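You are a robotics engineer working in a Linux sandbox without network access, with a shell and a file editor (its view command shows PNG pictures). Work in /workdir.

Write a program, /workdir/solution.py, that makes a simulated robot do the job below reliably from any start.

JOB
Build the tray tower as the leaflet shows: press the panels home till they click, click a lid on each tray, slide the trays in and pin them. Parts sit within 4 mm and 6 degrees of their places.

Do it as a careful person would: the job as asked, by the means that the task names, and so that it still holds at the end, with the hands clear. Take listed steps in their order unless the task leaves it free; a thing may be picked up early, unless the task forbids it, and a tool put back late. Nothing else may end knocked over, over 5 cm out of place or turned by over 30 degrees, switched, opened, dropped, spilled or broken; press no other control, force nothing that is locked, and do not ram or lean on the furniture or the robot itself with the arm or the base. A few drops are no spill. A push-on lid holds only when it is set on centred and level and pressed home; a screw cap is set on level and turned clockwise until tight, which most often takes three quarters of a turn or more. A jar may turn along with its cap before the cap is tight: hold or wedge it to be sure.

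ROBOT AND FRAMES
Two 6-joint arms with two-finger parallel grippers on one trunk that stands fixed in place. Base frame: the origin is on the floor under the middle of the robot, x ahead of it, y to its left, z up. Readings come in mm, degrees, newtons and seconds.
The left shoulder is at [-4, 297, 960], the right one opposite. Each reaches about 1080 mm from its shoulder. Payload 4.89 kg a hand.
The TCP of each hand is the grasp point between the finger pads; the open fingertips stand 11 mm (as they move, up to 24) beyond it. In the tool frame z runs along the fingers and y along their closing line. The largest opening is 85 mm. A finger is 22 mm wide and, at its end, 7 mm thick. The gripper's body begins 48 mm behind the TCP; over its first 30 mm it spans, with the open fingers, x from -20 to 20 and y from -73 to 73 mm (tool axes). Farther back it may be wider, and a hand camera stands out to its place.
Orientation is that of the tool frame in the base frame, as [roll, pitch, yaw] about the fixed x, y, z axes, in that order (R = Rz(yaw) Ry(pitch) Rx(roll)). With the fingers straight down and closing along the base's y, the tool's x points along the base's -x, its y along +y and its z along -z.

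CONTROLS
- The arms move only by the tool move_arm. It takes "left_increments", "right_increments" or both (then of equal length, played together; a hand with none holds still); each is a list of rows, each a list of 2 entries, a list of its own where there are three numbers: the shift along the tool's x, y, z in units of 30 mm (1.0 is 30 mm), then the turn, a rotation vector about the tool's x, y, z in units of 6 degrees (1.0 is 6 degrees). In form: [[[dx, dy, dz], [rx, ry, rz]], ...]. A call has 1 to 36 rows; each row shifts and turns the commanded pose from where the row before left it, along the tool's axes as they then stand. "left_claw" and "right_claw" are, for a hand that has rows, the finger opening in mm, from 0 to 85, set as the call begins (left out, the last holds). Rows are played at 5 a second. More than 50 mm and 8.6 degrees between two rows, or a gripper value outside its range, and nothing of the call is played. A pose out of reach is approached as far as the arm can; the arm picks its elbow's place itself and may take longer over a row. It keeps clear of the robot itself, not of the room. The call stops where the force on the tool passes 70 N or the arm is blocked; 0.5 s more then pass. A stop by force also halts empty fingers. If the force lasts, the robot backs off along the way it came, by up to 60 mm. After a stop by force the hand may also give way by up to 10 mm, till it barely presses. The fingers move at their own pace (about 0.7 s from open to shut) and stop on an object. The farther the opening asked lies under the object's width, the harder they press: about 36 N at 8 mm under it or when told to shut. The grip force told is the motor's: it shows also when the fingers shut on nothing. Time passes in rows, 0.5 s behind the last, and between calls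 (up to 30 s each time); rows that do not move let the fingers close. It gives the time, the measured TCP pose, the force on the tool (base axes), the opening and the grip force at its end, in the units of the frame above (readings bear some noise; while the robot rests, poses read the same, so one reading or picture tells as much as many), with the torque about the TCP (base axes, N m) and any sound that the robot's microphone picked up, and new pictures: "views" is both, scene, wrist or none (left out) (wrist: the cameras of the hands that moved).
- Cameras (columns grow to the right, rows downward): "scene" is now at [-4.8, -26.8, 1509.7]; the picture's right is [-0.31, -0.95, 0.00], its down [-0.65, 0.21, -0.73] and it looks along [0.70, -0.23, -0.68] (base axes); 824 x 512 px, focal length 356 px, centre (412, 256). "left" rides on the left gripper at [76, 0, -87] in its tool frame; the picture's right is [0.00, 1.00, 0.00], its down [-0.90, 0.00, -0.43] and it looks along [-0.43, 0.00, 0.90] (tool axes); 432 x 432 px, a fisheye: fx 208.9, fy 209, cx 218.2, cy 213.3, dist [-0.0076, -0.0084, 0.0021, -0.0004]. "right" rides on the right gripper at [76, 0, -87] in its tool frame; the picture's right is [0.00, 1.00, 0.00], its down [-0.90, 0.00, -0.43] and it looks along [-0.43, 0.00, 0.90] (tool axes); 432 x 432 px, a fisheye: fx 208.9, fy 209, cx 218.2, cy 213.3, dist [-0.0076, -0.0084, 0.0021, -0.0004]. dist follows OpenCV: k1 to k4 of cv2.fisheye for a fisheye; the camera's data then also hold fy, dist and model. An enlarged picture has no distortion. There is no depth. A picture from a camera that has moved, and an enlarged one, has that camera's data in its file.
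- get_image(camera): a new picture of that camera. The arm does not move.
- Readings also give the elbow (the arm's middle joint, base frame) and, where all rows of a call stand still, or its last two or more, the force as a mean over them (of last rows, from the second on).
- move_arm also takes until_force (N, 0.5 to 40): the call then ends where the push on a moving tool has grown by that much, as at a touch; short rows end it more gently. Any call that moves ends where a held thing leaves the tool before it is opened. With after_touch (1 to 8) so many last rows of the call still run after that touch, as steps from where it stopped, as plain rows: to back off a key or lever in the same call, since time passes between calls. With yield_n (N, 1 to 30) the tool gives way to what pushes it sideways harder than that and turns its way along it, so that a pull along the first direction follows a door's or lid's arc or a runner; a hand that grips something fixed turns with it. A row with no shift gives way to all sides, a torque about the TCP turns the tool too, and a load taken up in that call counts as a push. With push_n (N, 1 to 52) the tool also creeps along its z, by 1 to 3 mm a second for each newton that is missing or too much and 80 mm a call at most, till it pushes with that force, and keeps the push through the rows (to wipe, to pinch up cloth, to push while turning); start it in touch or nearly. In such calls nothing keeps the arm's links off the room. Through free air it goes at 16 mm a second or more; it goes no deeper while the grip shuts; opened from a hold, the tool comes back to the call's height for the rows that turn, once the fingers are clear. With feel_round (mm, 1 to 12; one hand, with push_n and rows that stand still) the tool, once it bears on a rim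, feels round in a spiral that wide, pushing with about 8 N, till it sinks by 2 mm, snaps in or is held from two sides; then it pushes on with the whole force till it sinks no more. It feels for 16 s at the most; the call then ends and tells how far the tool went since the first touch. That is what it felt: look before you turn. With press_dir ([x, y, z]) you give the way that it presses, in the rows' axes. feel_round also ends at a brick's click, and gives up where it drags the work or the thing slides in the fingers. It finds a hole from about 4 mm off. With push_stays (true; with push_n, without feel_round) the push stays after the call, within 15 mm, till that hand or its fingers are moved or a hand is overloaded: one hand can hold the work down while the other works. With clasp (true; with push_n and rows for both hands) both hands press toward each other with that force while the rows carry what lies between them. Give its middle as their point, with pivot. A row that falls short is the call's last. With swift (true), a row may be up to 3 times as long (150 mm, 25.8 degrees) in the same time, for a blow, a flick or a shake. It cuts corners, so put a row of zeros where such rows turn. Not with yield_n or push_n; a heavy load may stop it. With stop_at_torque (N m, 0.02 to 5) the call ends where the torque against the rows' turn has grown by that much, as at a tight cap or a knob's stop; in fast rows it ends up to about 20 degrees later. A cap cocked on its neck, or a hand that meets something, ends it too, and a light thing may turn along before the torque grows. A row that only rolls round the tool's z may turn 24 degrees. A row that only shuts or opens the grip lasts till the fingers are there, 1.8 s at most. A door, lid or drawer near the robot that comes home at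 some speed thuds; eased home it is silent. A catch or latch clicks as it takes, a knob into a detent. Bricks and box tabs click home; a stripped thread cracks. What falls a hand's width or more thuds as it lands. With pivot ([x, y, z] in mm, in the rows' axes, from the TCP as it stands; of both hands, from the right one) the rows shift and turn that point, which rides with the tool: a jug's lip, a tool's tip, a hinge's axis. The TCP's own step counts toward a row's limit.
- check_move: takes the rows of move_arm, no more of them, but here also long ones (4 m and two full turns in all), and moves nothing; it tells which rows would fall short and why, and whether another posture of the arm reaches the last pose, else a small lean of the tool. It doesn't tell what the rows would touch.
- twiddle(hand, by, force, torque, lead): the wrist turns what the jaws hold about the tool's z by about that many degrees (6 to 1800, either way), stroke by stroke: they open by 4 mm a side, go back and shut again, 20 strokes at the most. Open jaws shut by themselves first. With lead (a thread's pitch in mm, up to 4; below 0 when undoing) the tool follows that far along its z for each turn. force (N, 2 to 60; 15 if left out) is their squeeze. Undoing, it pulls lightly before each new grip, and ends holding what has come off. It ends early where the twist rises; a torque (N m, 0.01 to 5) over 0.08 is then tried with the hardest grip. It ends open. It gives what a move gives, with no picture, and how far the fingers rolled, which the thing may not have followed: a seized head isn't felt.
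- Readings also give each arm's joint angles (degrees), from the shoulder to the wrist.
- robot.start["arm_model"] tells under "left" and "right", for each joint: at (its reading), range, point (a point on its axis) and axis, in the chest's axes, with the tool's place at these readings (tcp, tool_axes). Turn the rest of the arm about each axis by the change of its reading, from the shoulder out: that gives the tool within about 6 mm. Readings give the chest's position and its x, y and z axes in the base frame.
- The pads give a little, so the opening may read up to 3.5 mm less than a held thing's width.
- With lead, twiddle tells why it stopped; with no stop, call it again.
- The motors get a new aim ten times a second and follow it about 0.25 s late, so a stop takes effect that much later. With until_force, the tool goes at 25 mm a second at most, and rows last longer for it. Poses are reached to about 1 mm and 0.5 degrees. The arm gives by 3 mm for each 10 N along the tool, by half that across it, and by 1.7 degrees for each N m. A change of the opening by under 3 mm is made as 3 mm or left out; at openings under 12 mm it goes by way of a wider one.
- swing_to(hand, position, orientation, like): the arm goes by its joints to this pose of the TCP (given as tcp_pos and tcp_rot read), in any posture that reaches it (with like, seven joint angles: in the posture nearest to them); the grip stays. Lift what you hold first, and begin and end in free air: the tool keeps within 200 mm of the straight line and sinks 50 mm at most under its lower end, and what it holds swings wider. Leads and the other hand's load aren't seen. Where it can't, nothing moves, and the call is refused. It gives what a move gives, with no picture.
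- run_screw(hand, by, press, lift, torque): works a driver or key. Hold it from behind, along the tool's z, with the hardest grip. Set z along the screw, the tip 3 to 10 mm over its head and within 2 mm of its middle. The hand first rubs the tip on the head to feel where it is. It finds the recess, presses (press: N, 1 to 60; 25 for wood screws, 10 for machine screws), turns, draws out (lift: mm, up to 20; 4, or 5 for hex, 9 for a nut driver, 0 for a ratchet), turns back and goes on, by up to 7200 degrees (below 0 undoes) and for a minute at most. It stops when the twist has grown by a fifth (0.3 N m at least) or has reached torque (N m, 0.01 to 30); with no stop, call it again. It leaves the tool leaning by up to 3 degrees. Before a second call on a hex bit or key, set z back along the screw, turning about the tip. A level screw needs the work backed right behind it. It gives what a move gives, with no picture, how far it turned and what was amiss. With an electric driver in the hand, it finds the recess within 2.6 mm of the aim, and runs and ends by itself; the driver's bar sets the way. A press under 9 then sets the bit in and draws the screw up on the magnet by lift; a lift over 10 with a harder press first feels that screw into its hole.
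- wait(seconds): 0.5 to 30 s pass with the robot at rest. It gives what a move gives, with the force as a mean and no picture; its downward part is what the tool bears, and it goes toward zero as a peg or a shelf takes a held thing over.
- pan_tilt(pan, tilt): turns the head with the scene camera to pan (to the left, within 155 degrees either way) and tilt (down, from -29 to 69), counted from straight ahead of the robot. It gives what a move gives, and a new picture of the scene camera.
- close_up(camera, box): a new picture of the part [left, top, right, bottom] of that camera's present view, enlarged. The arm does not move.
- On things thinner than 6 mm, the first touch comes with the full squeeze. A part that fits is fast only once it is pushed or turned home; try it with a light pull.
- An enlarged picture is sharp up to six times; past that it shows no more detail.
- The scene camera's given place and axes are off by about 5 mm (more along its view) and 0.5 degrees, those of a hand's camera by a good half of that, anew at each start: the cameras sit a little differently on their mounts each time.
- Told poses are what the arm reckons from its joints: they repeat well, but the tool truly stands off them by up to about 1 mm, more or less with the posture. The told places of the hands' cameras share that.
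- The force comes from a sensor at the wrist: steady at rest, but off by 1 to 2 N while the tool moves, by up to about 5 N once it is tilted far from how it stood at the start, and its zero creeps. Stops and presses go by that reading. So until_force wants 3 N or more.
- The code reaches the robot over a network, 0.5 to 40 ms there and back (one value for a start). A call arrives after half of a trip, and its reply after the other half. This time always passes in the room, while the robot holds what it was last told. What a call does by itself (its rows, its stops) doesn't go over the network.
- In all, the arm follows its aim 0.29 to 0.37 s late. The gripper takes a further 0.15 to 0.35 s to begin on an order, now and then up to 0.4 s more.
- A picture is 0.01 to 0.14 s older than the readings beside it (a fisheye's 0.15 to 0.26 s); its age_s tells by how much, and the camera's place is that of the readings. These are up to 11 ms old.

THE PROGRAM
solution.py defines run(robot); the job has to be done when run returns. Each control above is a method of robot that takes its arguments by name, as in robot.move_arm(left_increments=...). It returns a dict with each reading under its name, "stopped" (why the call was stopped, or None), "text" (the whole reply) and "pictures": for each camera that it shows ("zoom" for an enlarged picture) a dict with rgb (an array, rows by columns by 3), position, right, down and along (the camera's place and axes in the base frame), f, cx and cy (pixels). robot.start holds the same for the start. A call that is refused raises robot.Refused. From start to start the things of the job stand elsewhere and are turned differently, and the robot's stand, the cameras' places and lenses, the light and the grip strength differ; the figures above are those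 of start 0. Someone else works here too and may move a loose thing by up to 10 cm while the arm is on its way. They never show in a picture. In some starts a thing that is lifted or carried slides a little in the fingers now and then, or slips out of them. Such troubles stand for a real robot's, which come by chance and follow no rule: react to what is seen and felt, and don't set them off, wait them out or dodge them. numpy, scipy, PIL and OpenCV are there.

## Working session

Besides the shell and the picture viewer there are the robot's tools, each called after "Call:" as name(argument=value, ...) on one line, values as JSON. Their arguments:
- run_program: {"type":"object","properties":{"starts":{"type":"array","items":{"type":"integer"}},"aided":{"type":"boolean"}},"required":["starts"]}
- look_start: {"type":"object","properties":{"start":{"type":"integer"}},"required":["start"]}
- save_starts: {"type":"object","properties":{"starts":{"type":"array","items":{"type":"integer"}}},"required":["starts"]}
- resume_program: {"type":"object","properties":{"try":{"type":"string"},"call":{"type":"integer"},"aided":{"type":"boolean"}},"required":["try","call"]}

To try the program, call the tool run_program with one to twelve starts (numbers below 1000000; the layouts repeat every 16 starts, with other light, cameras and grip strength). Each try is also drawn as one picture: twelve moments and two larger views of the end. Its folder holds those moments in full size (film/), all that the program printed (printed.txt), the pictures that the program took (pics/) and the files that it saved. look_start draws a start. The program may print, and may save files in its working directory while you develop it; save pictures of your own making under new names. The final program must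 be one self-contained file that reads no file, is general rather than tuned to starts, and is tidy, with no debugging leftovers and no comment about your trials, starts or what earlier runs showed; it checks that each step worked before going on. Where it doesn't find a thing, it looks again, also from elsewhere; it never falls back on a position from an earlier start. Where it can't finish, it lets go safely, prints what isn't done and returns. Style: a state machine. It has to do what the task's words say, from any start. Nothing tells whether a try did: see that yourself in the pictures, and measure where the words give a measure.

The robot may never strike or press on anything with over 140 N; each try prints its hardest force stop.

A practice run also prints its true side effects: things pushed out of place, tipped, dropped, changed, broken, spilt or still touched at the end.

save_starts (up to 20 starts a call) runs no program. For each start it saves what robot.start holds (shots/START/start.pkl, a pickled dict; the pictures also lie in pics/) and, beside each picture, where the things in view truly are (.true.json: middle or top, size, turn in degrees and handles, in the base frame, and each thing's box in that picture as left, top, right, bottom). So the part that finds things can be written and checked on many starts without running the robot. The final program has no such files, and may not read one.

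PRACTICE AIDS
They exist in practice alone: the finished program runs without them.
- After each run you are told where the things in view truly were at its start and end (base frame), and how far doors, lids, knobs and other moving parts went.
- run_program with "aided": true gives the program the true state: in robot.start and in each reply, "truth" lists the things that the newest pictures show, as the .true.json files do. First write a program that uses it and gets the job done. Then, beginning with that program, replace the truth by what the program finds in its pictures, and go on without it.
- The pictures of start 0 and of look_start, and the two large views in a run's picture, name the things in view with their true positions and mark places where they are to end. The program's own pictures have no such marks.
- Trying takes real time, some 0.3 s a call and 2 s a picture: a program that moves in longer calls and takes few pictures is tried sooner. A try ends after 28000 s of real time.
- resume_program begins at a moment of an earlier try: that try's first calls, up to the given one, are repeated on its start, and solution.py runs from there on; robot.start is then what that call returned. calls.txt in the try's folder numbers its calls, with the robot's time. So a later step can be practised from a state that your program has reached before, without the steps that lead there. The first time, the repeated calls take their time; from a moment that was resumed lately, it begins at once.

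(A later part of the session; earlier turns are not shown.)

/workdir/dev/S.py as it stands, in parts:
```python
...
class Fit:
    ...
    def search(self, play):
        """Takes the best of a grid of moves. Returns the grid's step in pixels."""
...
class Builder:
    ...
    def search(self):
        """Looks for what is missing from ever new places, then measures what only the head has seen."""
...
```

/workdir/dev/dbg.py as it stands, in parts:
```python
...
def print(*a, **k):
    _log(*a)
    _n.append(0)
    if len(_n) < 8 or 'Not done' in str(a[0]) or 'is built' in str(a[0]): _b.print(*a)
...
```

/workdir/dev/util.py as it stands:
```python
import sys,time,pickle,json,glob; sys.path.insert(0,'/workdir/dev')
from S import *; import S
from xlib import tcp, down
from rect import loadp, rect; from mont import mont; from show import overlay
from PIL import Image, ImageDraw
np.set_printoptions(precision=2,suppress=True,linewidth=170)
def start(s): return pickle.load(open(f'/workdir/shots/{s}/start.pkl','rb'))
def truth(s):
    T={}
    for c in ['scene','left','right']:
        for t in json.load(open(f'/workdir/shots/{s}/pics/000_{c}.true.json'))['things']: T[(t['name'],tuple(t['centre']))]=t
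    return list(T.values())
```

View /workdir/m0.png

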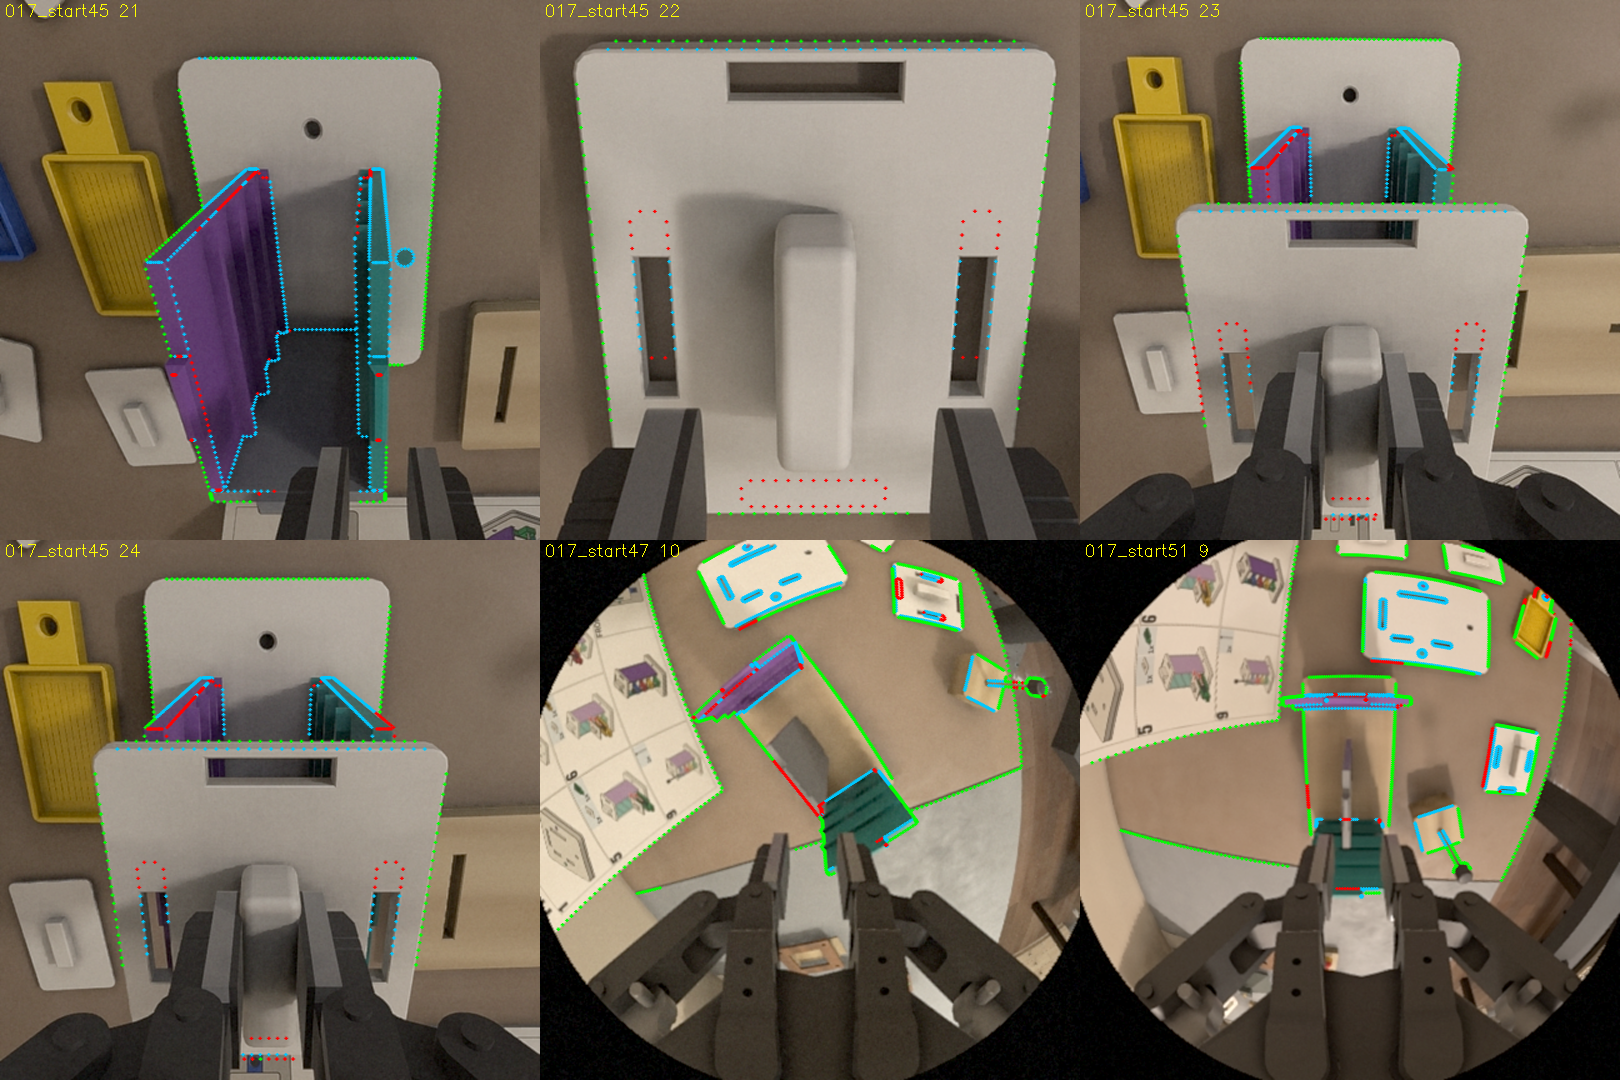

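```bash
cd /workdir; head -c 600 runs/017_start44/calls.txt; echo; grep -n -B7 -A12 "left the tool.*\[" runs/017_start44/log.txt | grep -v "locate \(lid\|rack\|block\|leaflet\|table\)" | cut -c1-170 | head -60
```

```text
1 9.2 s move_arm
2 11.1 s move_arm
3 13.6 s move_arm
4 13.6 s get_image
5 14.9 s close_up
6 27.0 s move_arm
7 27.0 s close_up
8 29.3 s move_arm
9 29.3 s close_up
10 33.6 s move_arm
11 33.6 s close_up
12 40.7 s move_arm
13 40.7 s close_up
14 46.4 s move_arm
15 46.4 s close_up
16 49.0 s move_arm
17 49.1 s get_image
18 53.7 s move_arm
19 53.7 s get_image
20 57.8 s move_arm
21 66.6 s move_arm
22 70.1 s move_arm
23 70.1 s close_up
24 72.9 s move_arm
25 72.9 s close_up
26 75.8 s move_arm
27 75.8 s close_up
28 80.0 s move_arm
29 80.0 s close_up
30 86.9 s move_arm
31 86.9 s close_up
32 94.8 s move_arm
119-   -- PLAN 233.00 
120-   move top base right (0, 14, 31, 0.0, False) 30.00 24.00 
121-   -- PICK 248.70 
122-   locate top [ 0.6  -0.25 -0.01  0.14] 1.00 1.00 99 [0.04 0.07 0.09] #25.0
123-   grip 14.00 [ 0.1  0.  -0.1] 
124-   lift 14.00 [-0.2  0.6 -1. ] 
125-   -- CARRY 266.20 
126:     * move_arm stopped in row 9 (right hand): the held thing left the tool; the commanded pose is now the measured one ['heard: thud']
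127-carry: the right hand was stopped on its way: stopped in row 9 (right hand): the held thing left the tool; the commanded pose is now the measured one
128-   -- RECOVER 268.60 
129-   -- SEARCH 270.10 
132-   locate green [ 0.38 -0.8  -1.34 -0.8 ] 0.89 0.90 118 [1.41 0.63 0.7 ] #26.2
133-   locate yellow [-1.27  0.68 -0.3   0.93] 0.91 0.92 128 [0.57 0.33 0.4 ] #26.3
134-   locate blue [-0.53 -0.31  0.1   1.09] 0.97 0.97 118 [0.99 0.48 0.5 ] #26.4
136-   locate base [-0.09 -0.57 -0.32  0.04] 0.80 0.79 204 [0.14 0.25 0.11] #26.6
--
303-   -- PLAN 597.00 
304-   move red base right (40, 26, 40, 5.0, False) 18.29 24.00 
305-   -- PICK 597.00 
306-   locate red [-0.52 -0.18  0.98  0.4 ] 0.95 0.91 110 [0.06 0.27 0.07] #61.0
307-   grip 26.00 [ 0.6 -0.7  0.1] 
308-   lift 26.00 [ 0.2 -0.8 -2.1] 
309-   -- CARRY 610.20 
310:     * move_arm stopped in row 7 (right hand): the held thing left the tool; the commanded pose is now the measured one ['heard: thud']
311-carry: the right hand was stopped on its way: stopped in row 7 (right hand): the held thing left the tool; the commanded pose is now the measured one
312-   -- RECOVER 612.20 
313-   -- SEARCH 613.60 
316-   locate blue [-2.26 -0.66  1.32  1.77] 1.00 1.00 130 [0.21 0.24 0.29] #62.2
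318-   locate base [ 0.   -0.    0.21  0.  ] 0.00 0.00 0 [inf inf inf] #62.4
321-   find red (array([ 814.74, -511.57]), np.float64(-120.64472884635751)) 
322-   -- PLAN 617.10 
323-   move red base right (40, 26, 40, 5.0, False) 17.89 24.00 
324-   -- PICK 617.10 
325-   locate red [0.05 0.19 0.35 0.1 ] 0.97 0.93 110 [0.06 0.27 0.07] #63.0
326-   grip 26.00 [ 0.4 -0.7 -0.8] 
327:     * move_arm stopped in row 8 (right hand): the held thing left the tool; the commanded pose is now the measured one []
328-pick: the red does not come up
329-   -- RECOVER 633.90 
330-   -- SEARCH 638.20 
331-   locate blue [-0.31 -0.04  0.38  0.05] 0.99 0.99 120 [0.23 0.38 0.31] #64.0
333-   locate base [-1.96 -0.    0.19  0.32] 0.64 0.64 11 [ 4.95 10.    4.46] #64.2
336-   find red (array([ 816.33, -512.13]), np.float64(-120.39305734688187)) 
337-   -- PLAN 639.90 
338-   move red base right (35, 26, 40, 4.5, False) 9.52 20.00 
339-   -- PICK 639.90 
```

```bash
cd /workdir; grep -h " load " runs/017*/log.txt | python3 -c "
import sys,re,numpy as np
for l in sys.stdin:
    b=re.findall(r'\[([^\]]*)\]',l)
    if len(b)<3: print('notruth',l[:100].strip()); continue
    tw,p,f=[np.array(x.split(),float) for x in b]
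    m=re.search(r'tilt (\S+) (\S+)',l)
    if np.abs(p).max()>2.4 or np.abs(f).max()>2.4 or 'slid' in l or abs(float(m[1])-float(m[2]))>1.5: print(l.strip()[:200])
"; grep -c " load " runs/017*/log.txt | tr '\n' ' '; grep -E "load purple|^[a-z]|move purple" runs/017_start48/log.txt | cut -c1-190; grep -B3 "does not sit" runs/017_start36/log.txt | cut -c1-190;  grep -B6 -A12 "lid 3 is not" runs/017_start48/log.txt | grep -E "lid 3" | cut -c1-190
```

```text
load top slid [ 0.22 -1.6   2.35  0.27 -0.21  0.02] 0.73 0.99 0.93 94 198 TRUE-prior [ 0.5 -1.8  2.4] -fit [ 0.4 -0.1  0. ] tilt 0 0.30 #21.0
load red slid [-2.45 -0.43  2.94  0.04  3.02  0.02] 0.47 1.00 0.94 26 51 TRUE-prior [ 1.2 -0.6  3.8] -fit [ 1.8 -0.1 -1.5] tilt 4 3.10 #53.0
load back firm [ 0.84  0.15 -1.48  0.06 -0.03  0.24] 0.80 0.83 0.77 103 198 TRUE-prior [-0.6  0.3  3.1] -fit [-1.4  0.3  4.6] tilt 0 0.40 #9.0
load back firm [ 0.85  0.98 -3.14  0.38 -0.12  0.27] 0.76 0.77 0.74 141 172 TRUE-prior [-1.2  0.   5.1] -fit [-1.9 -0.5  8.3] tilt 0 0.60 #10.0
load teal firm [-1.35  0.87 -0.74  0.31  0.24 -0.43] 0.71 0.72 0.71 149 281 TRUE-prior [0.7 0.8 5.2] -fit [1.8 0.5 6.1] tilt 2 0.60 #17.0
load teal slid [ 6.23 -1.11  3.83 -0.01 -1.09  0.53] 0.68 0.84 0.84 148 306 TRUE-prior [1.2 0.1 6.9] -fit [-3.9  0.9  2.5] tilt 2 0.90 #18.0
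load yellow firm [-0.08  0.54  0.39  0.   -0.17  0.02] 0.98 1.00 0.96 26 51 TRUE-prior [ 2.4 -0.6 -1.4] -fit [ 2.6 -1.1 -1.6] tilt 1 0.30 #51.0
load back firm [-1.58 -0.21  1.47 -0.07  0.33 -0.01] 0.66 0.66 0.65 140 174 TRUE-prior [-0.5  0.6 -2. ] -fit [ 0.7  0.7 -3.5] tilt 0 0.40 #10.0
load back firm [-0.28 -0.22  0.42 -0.08  0.09 -0.06] 0.89 0.93 0.85 138 172 TRUE-prior [ 1.2  0.3 -3.7] -fit [ 1.4  0.4 -4.1] tilt 0 0.10 #11.0
load teal firm [-0.03  0.04  1.02 -0.02 -0.1  -0.38] 0.87 0.88 0.85 127 219 TRUE-prior [ 0.5 -0.2 -1.5] -fit [ 0.7 -0.2 -2.5] tilt 0 0.40 #18.0
load yellow slid [-1.72  0.04  4.15  0.02  1.3  -0.03] 0.66 0.96 0.94 28 53 TRUE-prior [1.2 0.4 2.2] -fit [ 2.1  0.3 -2.9] tilt 3 1.40 #44.0
load yellow firm [-0.46 -0.23  0.24 -0.01 -0.1   0.06] 0.99 1.00 0.98 28 53 TRUE-prior [ 1.7 -0.1 -2.3] -fit [ 2.2  0.2 -2.5] tilt 1 0.20 #45.0
load red firm [-0.47  0.1   1.06  0.   -0.21 -0.01] 0.93 1.00 0.86 26 51 TRUE-prior [ 1.9 -0.  -1.6] -fit [ 2.5 -0.1 -2.5] tilt 1 0.10 #65.0
load red firm [-0.38 -0.09  0.2   0.01 -0.12  0.  ] 1.00 1.00 1.00 26 51 TRUE-prior [ 2.   0.2 -2.4] -fit [ 2.4  0.3 -2.5] tilt 1 0.20 #66.0
load red firm [ 0.53 -0.   -0.51  0.01  0.34 -0.02] 0.92 1.00 0.84 26 51 TRUE-prior [ 3.1 -0.2 -3.2] -fit [ 2.4 -0.2 -3. ] tilt 1 0.30 #69.0
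load red slid [-1.3   0.37  3.14 -0.05 -0.73 -0.  ] 0.68 0.84 0.85 25 34 TRUE-prior [ 0.9 -0.  -1. ] -fit [ 2.8 -0.4 -3.6] tilt 0 1.10 #74.0
load blue slid [  3.36  -0.08   1.77   0.03 -11.97  -0.02] 0.51 1.00 0.63 9 43 TRUE-prior [ 0.   0.3 -1.1] -fit [1.7 0.3 7.6] tilt 0 11.90 #83.0
load blue slid [  2.84  -0.18   2.79   0.03 -12.96  -0.01] 0.51 1.00 0.65 9 43 TRUE-prior [ 0.  -0.2 -0.8] -fit [ 2.5 -0.   7.8] tilt 0 13.10 #84.0
load blue slid [  3.7   -0.03   1.62   0.02 -12.09  -0.03] 0.49 1.00 0.63 9 43 TRUE-prior [ 0.5  0.3 -1. ] -fit [1.8 0.4 8. ] tilt 0 11.90 #87.0
load blue slid [  2.66   0.05   2.84  -0.01 -12.83   0.  ] 0.51 1.00 0.63 9 43 TRUE-prior [-0.1  0.5 -0.9] -fit [2.5 0.5 7.6] tilt 0 12.80 #88.0
load blue slid [  3.38  -0.13   1.68   0.04 -11.82  -0.03] 0.50 1.00 0.67 9 43 TRUE-prior [ 0.1 -0.2 -0.3] -fit [ 1.7 -0.   8.5] tilt 0 11.90 #91.0
load blue slid [  2.81   0.16   2.65  -0.02 -12.53  -0.01] 0.51 1.00 0.65 9 43 TRUE-prior [ 0.1  0.2 -0.4] -fit [2.5 0.1 8.1] tilt 0 12.60 #92.0
load pin firm [-2.15  0.05  1.64  0.07  0.43  0.  ] 0.76 0.76 0.76 72 72 TRUE-prior [-0.8  0.4 -1.2] -fit [ 0.8  0.4 -2.9] tilt 0 0.70 #96.0
load red firm [-0.85 -0.21  0.2  -0.31  2.01 -0.25] 0.73 0.73 0.73 112 123 TRUE-prior [ 0.6 -0.2 -0.6] -fit [ 0.4 -0.1 -0.3] tilt 0 1.70 #59.0
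load lid 2 firm [ 2.21 -0.27  0.13  0.03 -0.33  0.  ] 0.11 0.11 0.11 71 71 TRUE-prior [-0.8  0.1 -0.5] -fit [-2.8  0.3 -0.6] tilt 0 0.30 #72.0
load top firm [ 0.03 -0.02  0.23  0.01 -0.48 -0.09] 0.77 0.80 0.75 83 161 TRUE-prior [-1.1 -1.   1. ] -fit [-1.  -1.   0.8] tilt 2 0.40 #36.0
load top firm [-0.   -0.15 -0.44  0.03  0.42 -0.  ] 0.89 0.95 0.83 83 160 TRUE-prior [-0.5 -1.4  0.1] -fit [-0.7 -1.3  0.5] tilt 2 0.40 #38.0
load top slid [ 2.24  0.49 -0.43  0.03 -2.09  0.09] 0.64 0.89 0.79 81 159 TRUE-prior [ 0.7 -0.4 -0.3] -fit [-0.8 -0.9  0.3] tilt 0 2.20 #43.0
load top firm [ 0.   -0.09 -0.24  0.05  0.32 -0.09] 0.75 0.83 0.67 81 159 TRUE-prior [-0.9 -0.9 -0.1] -fit [-1.  -0.8  0.2] tilt 2 0.40 #44.0
load top firm [ 0.92  0.06 -2.9   0.14  0.07 -0.05] 0.90 0.99 0.81 78 155 TRUE-prior [ 0.6 -0.6 -3.1] -fit [-0.4 -0.6 -0.2] tilt 0 0.20 #47.0
load top firm [-0.78  1.26  0.33  0.08 -0.08 -0.35] 0.65 0.61 0.69 93 199 TRUE-prior [-0.8 -6.7  0. ] -fit [ 0.  -8.  -0.3] tilt 0 0.20 #53.0
load top firm [-0.18  0.24 -0.11  0.04 -0.01 -0.  ] 0.68 0.66 0.70 93 200 TRUE-prior [-0.7 -7.5 -0.2] -fit [-0.5 -7.7 -0.1] tilt 0 0.40 #54.0
load top firm [ 0.09 -0.03 -0.56  0.11 -0.37 -0.02] 0.66 0.59 0.72 91 196 TRUE-prior [-0.3 -8.3 -1. ] -fit [-0.3 -8.2 -0.5] tilt 0 0.10 #55.0
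load top firm [ 0.05 -0.1  -0.01  0.02  0.08  0.08] 0.72 0.67 0.77 91 196 TRUE-prior [-0.  -8.5 -0.8] -fit [-0.1 -8.4 -0.8] tilt 0 0.20 #56.0
load top firm [ 0.06  0.12 -0.01 -0.01 -0.04  0.  ] 0.66 0.61 0.72 92 198 TRUE-prior [-0.2 -7.9 -0.8] -fit [-0.2 -8.  -0.7] tilt 0 0.20 #57.0
load top firm [ 0.34 -0.21 -0.04  0.08  0.04  0.03] 0.71 0.66 0.75 92 197 TRUE-prior [-0.  -8.4 -0. ] -fit [-0.4 -8.2 -0. ] tilt 0 0.20 #58.0
load top firm [-0.14  0.43 -0.02  0.09  0.03  0.09] 0.74 0.70 0.78 92 198 TRUE-prior [-1.  -7.6  0.1] -fit [-0.8 -8.   0.1] tilt 1 0.30 #60.0
load top firm [ 1.82 -1.13  0.02  0.01  0.16 -0.13] 0.68 0.63 0.73 94 201 TRUE-prior [2.4 6.7 0.2] -fit [0.5 7.9 0.2] tilt 0 0.20 #63.0
load top firm [-0.08 -0.13  0.17 -0.12 -0.09  0.04] 0.68 0.64 0.72 94 201 TRUE-prior [0.9 8.  0.5] -fit [1.  8.1 0.3] tilt 0 0.10 #64.0
load top firm [ 0.39 -0.14 -0.6  -0.03  0.02 -0.05] 0.63 0.59 0.68 93 201 TRUE-prior [ 0.5  7.9 -0.5] -fit [0.1 8.1 0.1] tilt 0 0.20 #65.0
load top firm [-0.25 -0.05  0.05 -0.02  0.    0.11] 0.68 0.64 0.72 91 199 TRUE-prior [ 0.4  8.3 -0.2] -fit [ 0.7  8.3 -0.2] tilt 0 0.20 #66.0
load top firm [ 0.38  0.11 -0.48 -0.03 -0.04 -0.11] 0.64 0.61 0.68 92 200 TRUE-prior [ 0.9  8.6 -0.2] -fit [0.5 8.5 0.2] tilt 0 0.20 #67.0
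load top firm [-0.35 -0.27 -0.1   0.01 -0.07 -0.03] 0.69 0.65 0.72 91 199 TRUE-prior [0.6 7.6 0.1] -fit [0.9 7.9 0.2] tilt 0 0.30 #68.0
load top firm [ 0.64 -0.59  0.77  0.07 -0.02 -0.07] 0.68 0.65 0.71 92 200 TRUE-prior [0.1 8.7 0.9] -fit [-0.5  9.3  0.2] tilt 0 0.10 #70.0
load top firm [-0.    1.25  0.87  0.01 -0.26 -0.13] 0.64 0.62 0.67 94 189 TRUE-prior [-0.3 -6.7  0.3] -fit [-0.2 -7.9 -0.6] tilt 0 0.30 #73.0
load top firm [-0.18  0.38 -0.1   0.02  0.08 -0.1 ] 0.68 0.64 0.72 95 190 TRUE-prior [-0.5 -7.8  0.1] -fit [-0.4 -8.2  0.2] tilt 1 0.60 #74.0
load top firm [-0.34 -0.1  -1.07  0.11 -0.17 -0.03] 0.66 0.61 0.71 94 187 TRUE-prior [-1.  -8.1 -1. ] -fit [-0.6 -8.   0.1] tilt 0 0.40 #75.0
load top firm [ 0.06  0.01  0.2   0.04 -0.07  0.1 ] 0.67 0.64 0.70 94 186 TRUE-prior [ 0.1 -7.9 -0.7] -fit [ 0.1 -7.9 -0.9] tilt 0 0.40 #76.0
load top firm [-0.13  0.13 -0.1   0.12 -0.15 -0.04] 0.68 0.63 0.74 94 186 TRUE-prior [-0.6 -8.6  0. ] -fit [-0.4 -8.7  0.1] tilt 0 0.20 #77.0
load top firm [ 0.31 -0.21  0.32  0.05 -0.06  0.04] 0.68 0.65 0.70 95 187 TRUE-prior [-0.  -9.   0.1] -fit [-0.3 -8.8 -0.3] tilt 0 0.30 #78.0
load top firm [-0.24 -0.07  0.54  0.01 -0.55  0.  ] 0.69 0.63 0.74 95 187 TRUE-prior [-0.5 -7.5 -0. ] -fit [-0.1 -7.4 -0.6] tilt 0 0.40 #79.0
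load green slid [-2.11 -0.19  4.57 -0.11 -1.19  0.16] 0.71 0.92 0.94 24 33 TRUE-prior [-1.  -0.8  1. ] -fit [ 2.1 -0.6 -2.8] tilt 1 1.10 #31.0
load green firm [ 0.13 -0.17 -0.13 -0.07  0.01  0.12] 0.93 0.92 0.94 24 33 TRUE-prior [ 2.3  0.4 -3.1] -fit [ 2.2  0.5 -3. ] tilt 1 0.20 #32.0
load blue slid [ 2.76 -0.12 -2.63  0.03 -4.92 -0.02] 0.51 1.00 0.84 9 43 TRUE-prior [-0.5  0.2  0.6] -fit [-0.9  0.3  7.5] tilt 0 4.90 #64.0
load lid 3 firm [ 1.52 -0.8   1.74  0.04  1.08 -0.01] 0.09 0.09 0.09 56 56 TRUE-prior [ 2.9  0.  -0.1] -fit [ 0.9  0.9 -2. ] tilt 0 1.40 #75.0
load blue slid [-0.18 -0.06  4.13  0.03 -9.3   0.07] 0.50 1.00 0.63 9 43 TRUE-prior [-0.1 -0.3  3.6] -fit [ 4.1 -0.2  7.5] tilt 4 9.00 #63.0
load blue slid [-3.96 -0.18  3.19 -0.05  2.8   0.05] 0.45 1.00 0.84 26 51 TRUE-prior [0.2 0.1 4. ] -fit [ 2.6  0.3 -1.5] tilt 4 3.10 #64.0
runs/017_start36/log.txt:28 runs/017_start41/log.txt:29 runs/017_start42/log.txt:29 runs/017_start43/log.txt:38 runs/017_start44/log.txt:28 runs/017_start45/log.txt:48 runs/017_start46/log.txt:26 runs/017_start47/log.txt:0 runs/017_start48/log.txt:37 runs/017_start49/log.txt:26 runs/017_start50/log.txt:26 runs/017_start51/log.txt:0    move purple base right (-10, 6, 24, 5.5, False) 10.49 30.00 
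   load purple firm [-1.31  0.04  0.8   0.04 -0.01 -0.12] 0.95 1.00 0.89 110 208 TRUE-prior [-0.8 -0.5 -0.6] -fit [ 0.6 -0.5 -1.4] tilt 0 0.40 #13.0
   load purple firm [ 0.07 -0.33 -0.31  0.16 -0.12  0.08] 0.57 0.58 0.56 115 213 TRUE-prior [ 1.4  0.1 -0.8] -fit [ 1.4  0.6 -0.5] tilt 0 0.30 #14.0
carry: the purple does not sit in the fingers as it should
   load purple firm [ 0.36 -0.01 -0.21  0.01  0.   -0.11] 0.93 1.00 0.87 110 208 TRUE-prior [ 0.8 -0.  -0.6] -fit [ 0.5 -0.  -0.4] tilt 0 0.20 #15.0
   load purple firm [-0.23  0.05  0.43  0.14 -0.23  0.04] 0.55 0.56 0.54 110 208 TRUE-prior [ 0.5 -0.4 -0.8] -fit [ 1.  -0.3 -1.2] tilt 0 0.10 #16.0
carry: the purple does not sit in the fingers as it should
   load purple firm [ 0.02 -0.05 -0.02  0.01  0.01 -0.04] 0.92 0.99 0.84 110 208 TRUE-prior [ 0.3  0.1 -1.1] -fit [ 0.2  0.1 -1.1] tilt 0 0.40 #17.0
   load purple firm [-0.28  0.01  0.06  0.14 -0.07  0.01] 0.55 0.56 0.54 110 208 TRUE-prior [ 0.3  0.4 -0.9] -fit [ 0.7  0.5 -0.9] tilt 0 0.20 #18.0
carry: the purple does not sit in the fingers as it should
   load purple firm [ 0.1  -0.04  0.25 -0.06  0.15  0.08] 0.90 1.00 0.81 110 208 TRUE-prior [ 1.   0.4 -0.5] -fit [ 0.7  0.4 -0.8] tilt 0 0.20 #20.0
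   load purple firm [ 0.09  0.2   0.51 -0.03 -0.06 -0.02] 0.87 0.99 0.74 110 208 TRUE-prior [ 0.5  0.5 -0.9] -fit [ 0.5  0.2 -1.4] tilt 0 0.30 #21.0
   move purple base right (-20, 6, 24, 7.0, False) 10.68 30.00 
   load purple firm [-0.09 -0.11 -0.92 -0.03  0.81 -0.02] 0.94 0.98 0.89 47 83 TRUE-prior [ 0.5 -0.5 -0.7] -fit [-0.4 -0.4 -0.1] tilt 0 0.80 #24.0
   load purple firm [-0.03 -0.04  0.01  0.05  0.03 -0.01] 0.93 0.98 0.88 47 83 TRUE-prior [ 0.1  0.1 -0.2] -fit [ 0.1  0.2 -0.3] tilt 1 0.10 #25.0
check: the lid 3 is not where it was
   -- CARRY 601.80 
   locate base [-0.15 -0.21  0.44 -0.02] 1.00 0.83 148 [0.06 0.08 0.07] #65.0
   load blue firm [-0.4  -0.3   0.5   0.01  0.77  0.03] 0.51 0.35 0.67 26 51 TRUE-prior [ 0.1 -0.4  0.1] -fit [ 0.1 -0.  -1. ] tilt 0 1.00 #66.0
carry: the blue does not sit in the fingers as it should
   locate lid 3 [ 2.2   4.23 -0.08  5.42] 0.07 0.07 43 [10.    0.62  4.01] #76.0
check: the lid 3 is not where it was
   find lid 3 (array([ 968.16, -505.24]), np.float64(-129.38232897572797)) 
   move lid 3 blue right (30, 12, 29, 3.0, False) 27.77 24.00 
   locate lid 3 [-0.57  0.54 -0.39  0.18] 1.00 1.00 96 [0.05 0.16 0.12] #78.0
```

```bash
cd /workdir; grep -E "move |grip|lift|load|slide|midway|tray|down|^[a-z]|locate base" runs/017_start43/log.txt | sed -n '/move red base/,$p' | cut -c1-190 | head -32
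```

```text
   move red base right (15, 26, 40, 2.5, False) 6.34 16.00 
   grip 26.00 [0.1 1.3 0. ] 
   lift 26.00 [ 0.7  1.5 -0.8] 
   locate base [ 0.36  0.33 -0.16  0.04] 0.95 0.88 150 [0.07 0.09 0.08] #56.0
   load red firm [-0.8   0.12  0.67 -0.02 -0.4  -0.01] 0.90 1.00 0.79 28 53 TRUE-prior [-0.5  0.3 -0.7] -fit [ 0.5  0.2 -1. ] tilt 0 0.40 #57.0
   load red firm [-0.23  0.22  0.47  0.   -0.33 -0.04] 1.00 1.00 1.00 26 51 TRUE-prior [ 1.1  0.4 -1.4] -fit [ 1.5  0.2 -1.6] tilt 0 0.70 #58.0
   slide [  0.22 -64.23   2.89] [-1.09 -0.23 -0.5 ] None 
   midway base [ 0.23 -0.78  0.14  0.    0.   -0.03] 0.54 123 13.99 0.77 121 #59.0
slide: the red tray catches in the tower
   locate base [ 0.05 -0.27  0.28  0.03] 0.94 0.87 149 [0.07 0.09 0.08] #60.0
   load red firm [-0.19 -0.3   0.49  0.07  0.21 -0.04] 0.92 1.00 0.84 26 51 TRUE-prior [ 1.3 -0.4 -0.4] -fit [ 1.3 -0.1 -1.1] tilt 1 0.30 #61.0
   load red firm [-0.08  0.01  0.28 -0.01 -0.21  0.03] 0.99 1.00 0.98 26 51 TRUE-prior [ 1.6  0.2 -1.4] -fit [ 1.8  0.2 -1.5] tilt 1 0.50 #62.0
   slide [  0.13 -64.18   1.61] [-0.93 -0.38 -0.2 ] None 
   midway base [ 0.13 -0.86 -0.08  0.01  0.   -0.06] 0.52 127 14.04 0.79 102 #63.0
slide: the red tray catches in the tower
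   locate base [-0.23  0.21 -0.26 -0.12] 0.85 0.87 148 [0.07 0.09 0.08] #64.0
   load red firm [-0.47  0.1   1.06  0.   -0.21 -0.01] 0.93 1.00 0.86 26 51 TRUE-prior [ 1.9 -0.  -1.6] -fit [ 2.5 -0.1 -2.5] tilt 1 0.10 #65.0
   load red firm [-0.38 -0.09  0.2   0.01 -0.12  0.  ] 1.00 1.00 1.00 26 51 TRUE-prior [ 2.   0.2 -2.4] -fit [ 2.4  0.3 -2.5] tilt 1 0.20 #66.0
   slide [ -0.3  -63.67   1.8 ] [-0.97  0.25  0.1 ] None 
   midway base [ 0.28 -0.67  0.23 -0.01  0.    0.08] 0.50 124 14.02 0.80 96 #67.0
slide: the red tray catches in the tower
   locate base [ 0.36 -0.7   1.43  0.2 ] 1.00 0.78 145 [0.2  0.17 0.16] #68.4
   load red firm [ 0.53 -0.   -0.51  0.01  0.34 -0.02] 0.92 1.00 0.84 26 51 TRUE-prior [ 3.1 -0.2 -3.2] -fit [ 2.4 -0.2 -3. ] tilt 1 0.30 #69.0
   down [-0.25  0.17 14.93] [-0.3 -0.7  0.1] 
   down [-0.05  0.27 10.33] [ 0.1 -0.4  0.1] 
   down [-0.05  0.27  5.83] [ 0.1 -0.3  0. ] 
   down [-0.15  0.07  1.13] [ 0.  -0.2  0.3] 
   down [-0.05  0.37 -0.87] [ 0.3 -0.3  0.5] 
   down [ 0.28  0.32 -1.13] [ 0.3 -0.2  1.6] 
   down [-0.32  0.39 -1.52] [ 0.9 -0.8  3.7] 
   move red base right (35, 26, 40, 4.5, False) 10.17 20.00 
   grip 26.00 [-0.8  1.3  0.6] 
```

```bash
cd /workdir/dev; grep -l "0.84  0.15 -1.48" ../runs/017*/log.txt; python3 v.py 017_start43 59 83 017_start48 14 017_start42 9 10 17
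```

```text
../runs/017_start42/log.txt
```

View /workdir/m0.png

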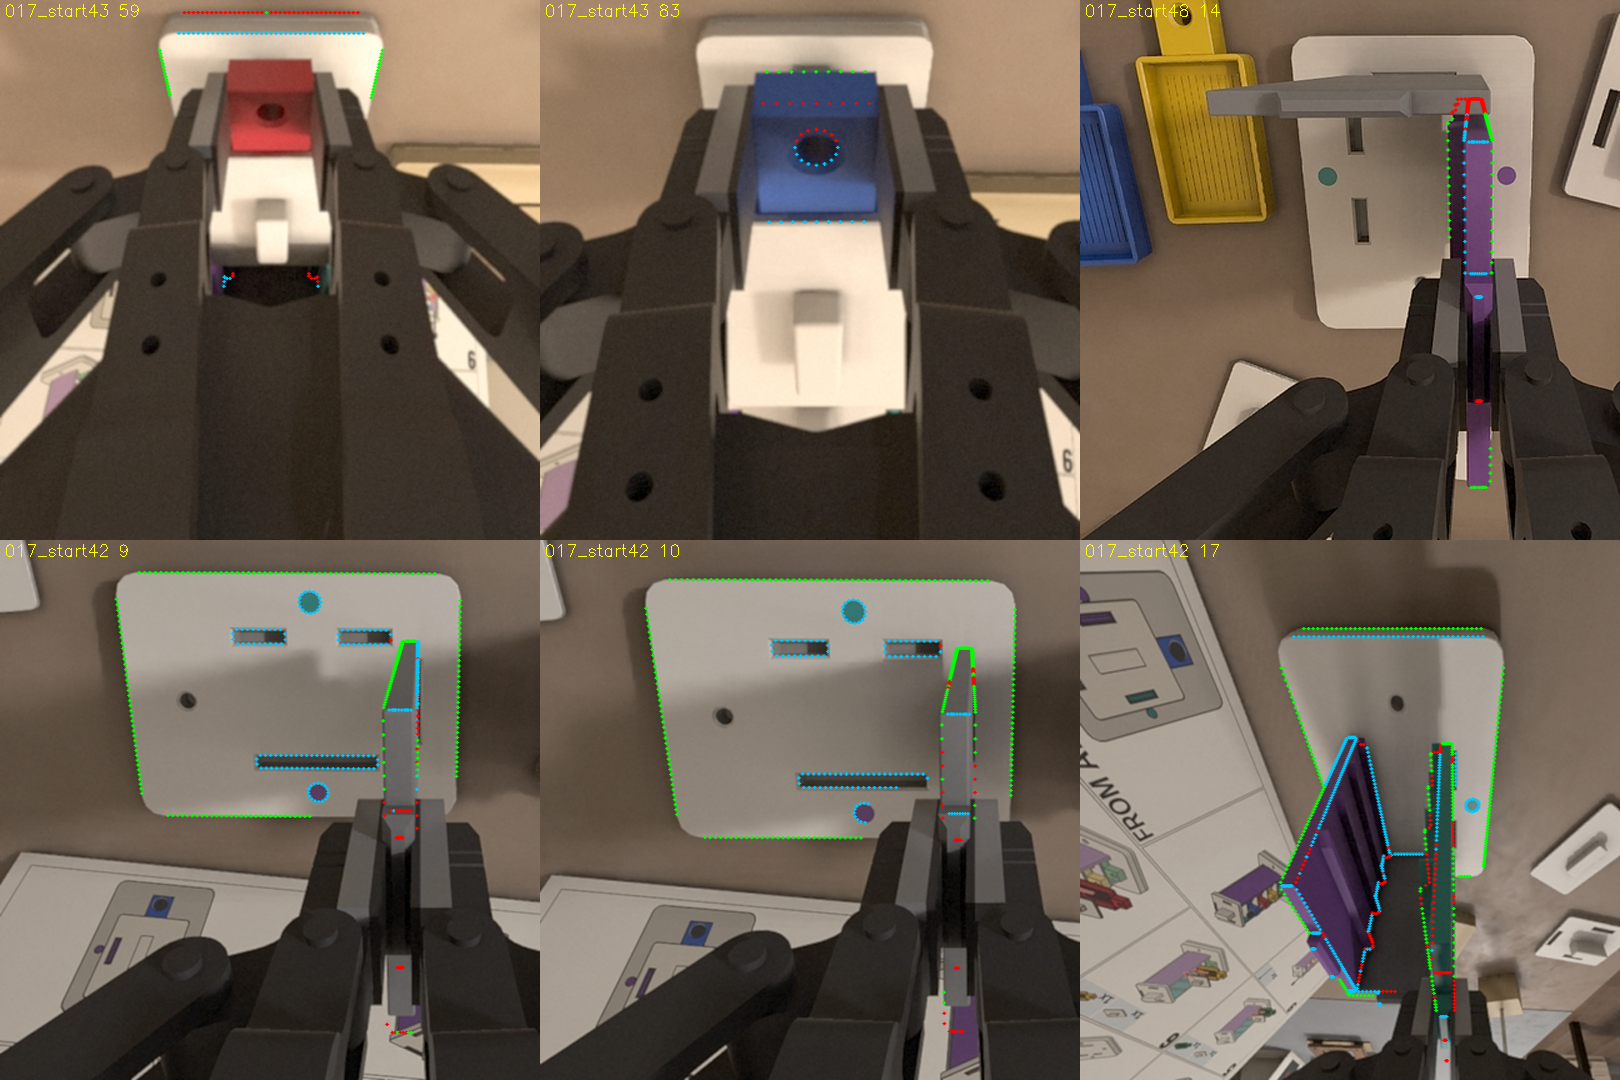

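```bash
cd /workdir; grep -E "move |load|down|home|^[a-z]" runs/017_start42/log.txt | cut -c1-170 | head -64; for r in runs/017*; do echo $r $(grep -c "TRUE-prior" $r/log.txt) $(awk '/-- PRESS/{n=0} /^   down/{n++} /^   home/{printf "%d ", n}' $r/log.txt); done
```

```text
   move back base right (-10, 6, 24, 5.5, False) 18.59 28.54 
   load back firm [ 0.84  0.15 -1.48  0.06 -0.03  0.24] 0.80 0.83 0.77 103 198 TRUE-prior [-0.6  0.3  3.1] -fit [-1.4  0.3  4.6] tilt 0 0.40 #9.0
   load back firm [ 0.85  0.98 -3.14  0.38 -0.12  0.27] 0.76 0.77 0.74 141 172 TRUE-prior [-1.2  0.   5.1] -fit [-1.9 -0.5  8.3] tilt 0 0.60 #10.0
   down [ 0.16  0.19 10.56] [-0.2  0.4  0.5] 
   down [ 0.95 -0.04  9.25] [-1.7  0.8  6.2] 
   down [-0.41 -0.63 10.86] [-0.1  0.1  2.3] 
   down [-0.3  -0.31  9.46] [-1.3 -0.6  8.2] 
   down [ 2.37 -0.67 11.17] [-0.3  0.8  3.4] 
   down [ 0.89  0.8  11.68] [-0.8  0.8  2. ] 
   down [1.1  0.15 9.47] [-0.1  2.2  7.5] 
   down [-0.12 -2.02 11.27] [0.2 0.8 1.5] 
   down [-0.12 -1.84  9.26] [-0.6  0.5  8. ] 
   down [-2.91 -0.67 11.57] [ 0.1 -0.2  0.8] 
   down [-2.73 -0.66  9.37] [-0.5  1.5  6.6] 
   down [ 2.73  0.53 10.86] [-0.1  0.6  1. ] 
   down [ 2.46 -0.32  9.36] [-0.7  0.2  7.9] 
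   down [-0.64  2.15 11.26] [0.6 0.5 0.8] 
   down [-0.87  1.65  9.17] [-1.9  0.9  7.9] 
   down [ 0.34 -2.47 10.46] [0.5 0.2 2.6] 
   down [-3.95  0.13 11.16] [-0.4 -0.1  1.4] 
   down [-4.34 -0.27  9.26] [-0.6  0.   7.9] 
   down [ 3.35 -0.3  10.86] [0.2 0.7 1.7] 
   down [ 2.97 -0.61  9.36] [0.1 0.  7.4] 
   home [-0.05  0.16 15.26] [-0.6  0.2 -3.8] 
   move purple base right (0, 6, 24, 0.0, False) 30.00 30.00 
   load purple firm [ 0.21 -0.2   0.72 -0.06  0.13 -0.05] 0.93 0.93 0.93 119 218 TRUE-prior [-0.5  0.2  0. ] -fit [-0.9  0.3 -0.7] tilt 0 0.40 #13.0
   load purple firm [ 0.15 -0.33  0.36  0.09 -0.14  0.12] 0.91 0.91 0.91 118 217 TRUE-prior [ 0.  -0.1 -0.5] -fit [ 0.   0.4 -0.8] tilt 0 0.20 #14.0
   down [-0.65  0.37 10.2 ] [ 0.5  0.5 -0.1] 
   down [-0.26  0.23  5.9 ] [0.3 0.6 0. ] 
   home [0.18 0.41 0.21] [-3.7 -1.4 13.2] 
   move teal base right (30, 6, 24, 3.0, False) 9.47 30.00 
   load teal firm [-1.35  0.87 -0.74  0.31  0.24 -0.43] 0.71 0.72 0.71 149 281 TRUE-prior [0.7 0.8 5.2] -fit [1.8 0.5 6.1] tilt 2 0.60 #17.0
   load teal slid [ 6.23 -1.11  3.83 -0.01 -1.09  0.53] 0.68 0.84 0.84 148 306 TRUE-prior [1.2 0.1 6.9] -fit [-3.9  0.9  2.5] tilt 2 0.90 #18.0
   down [-0.07  0.23 10.64] [0.3 0.4 0.8] 
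   down [-0.18  0.32  5.84] [0.2 0.5 0.5] 
   home [ 0.55 -0.2   1.43] [ 0.5 -0.1 10.8] 
   move top base right (0, 14, 31, 0.0, False) 30.00 24.00 
   load top firm [ 0.74 -0.59  0.88 -0.04 -0.15  0.05] 0.77 0.80 0.73 82 167 TRUE-prior [0.3 0.2 0.4] -fit [-0.4  0.8 -0.5] tilt 0 0.20 #21.0
   load top firm [ 0.13  0.05 -0.67  0.03  0.07  0.05] 0.92 1.00 0.83 82 165 TRUE-prior [-0.3  1.1 -1.2] -fit [-0.5  1.  -0.5] tilt 0 0.10 #22.0
   down [-0.34 -0.19  6.08] [-0.3  0.4 -0.1] 
   down [-0.39 -0.22  2.08] [-0.3  0.1  0.5] 
   home [ 0.26 -0.01  0.58] [-5.9 -3.  29.1] 
   move base None right (0, 14, 31, 1.0, False) 20.00 16.91 
   load base firm [-1.08 -0.06 -0.03 -0.07 -0.21  0.2 ] 0.88 0.90 0.85 154 516 TRUE-prior [-1.4 -0.3 -0.3] -fit [ 0.3 -0.5 -0.4] tilt 0 0.20 #25.0
   down [ 0.08  0.25 15.86] [0.  0.  0.7] 
   down [ 0.48 -0.15 11.46] [ 0.1  0.3 -0.1] 
   down [ 0.68 -0.15  7.06] [-0.2  0.3  0.2] 
   down [ 0.08 -0.05  1.86] [0.2 0.2 0. ] 
   down [0.25 0.17 0.28] [0.3 0.  1.4] 
   down [0.25 0.19 0.08] [-0.5 -1.   5.3] 
   move lid 1 green right (20, 36, 53, 4.0, False) 21.87 23.44 
   load lid 1 firm [ 0.03  0.27  0.11 -0.04 -0.17  0.02] 1.00 1.00 1.00 76 76 TRUE-prior [-0.3  0.1 -1.2] -fit [-0.2 -0.2 -1.4] tilt 0 0.10 #28.0
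   load lid 1 firm [-0.21 -0.03 -0.3   0.01  0.01 -0.05] 1.00 1.00 1.00 76 76 TRUE-prior [-0.4 -0.3 -1.7] -fit [-0.2 -0.2 -1.4] tilt 0 0.10 #29.0
   down [ 0.41 -0.51  2.84] [-0.3  0.   1.5] 
   home [ 0.23 -0.26  1.26] [-6.8 -0.6 24.5] 
   move green None right (30, 36, 53, 6.0, False) 24.00 26.90 
   load green firm [-0.95 -0.22  0.51 -0.52  0.15  0.11] 0.92 0.92 0.93 109 121 TRUE-prior [-1.2 -0.5  0.8] -fit [-0.3 -0.6  0.2] tilt 0 0.50 #32.0
   down [ 0.    0.48 15.38] [0.1 0.  0.5] 
   down [-0.1   0.38 10.88] [-0.4 -0.1  0. ] 
   down [0.1  0.18 5.78] [-0.1  0.5  0.2] 
   down [0.   0.38 1.38] [-0.6 -0.4  0.6] 
   down [0.04 0.48 0.47] [-1.  -0.6  3.5] 
   move green base right (25, 26, 40, 3.5, False) 17.19 9.52 
   load green firm [-0.36 -0.02  0.09 -0.05 -0.16  0.06] 0.89 1.00 0.79 26 42 TRUE-prior [ 0.2 -0.4  0.3] -fit [ 0.6 -0.3  0.3] tilt 0 0.40 #36.0
runs/017_start36 28 2 2 2 2 1 1 1 1
runs/017_start41 29 2 2 2 2 1 1 1 1
runs/017_start42 29 20 2 2 2 1 1 1 11
runs/017_start43 38 2 2 2 2 1 1 1 1
runs/017_start44 28 2 2 2 2 1 1 1 1
runs/017_start45 48 2 2 2
runs/017_start46 26 2 2 2 2 1 1 1 1
runs/017_start47 0
runs/017_start48 37 2 2 4 2 1 1 1 1
runs/017_start49 26 2 2 2 2 1 1 1 1
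runs/017_start50 26 2 2 2 2 1 1 1 1
runs/017_start51 0
```

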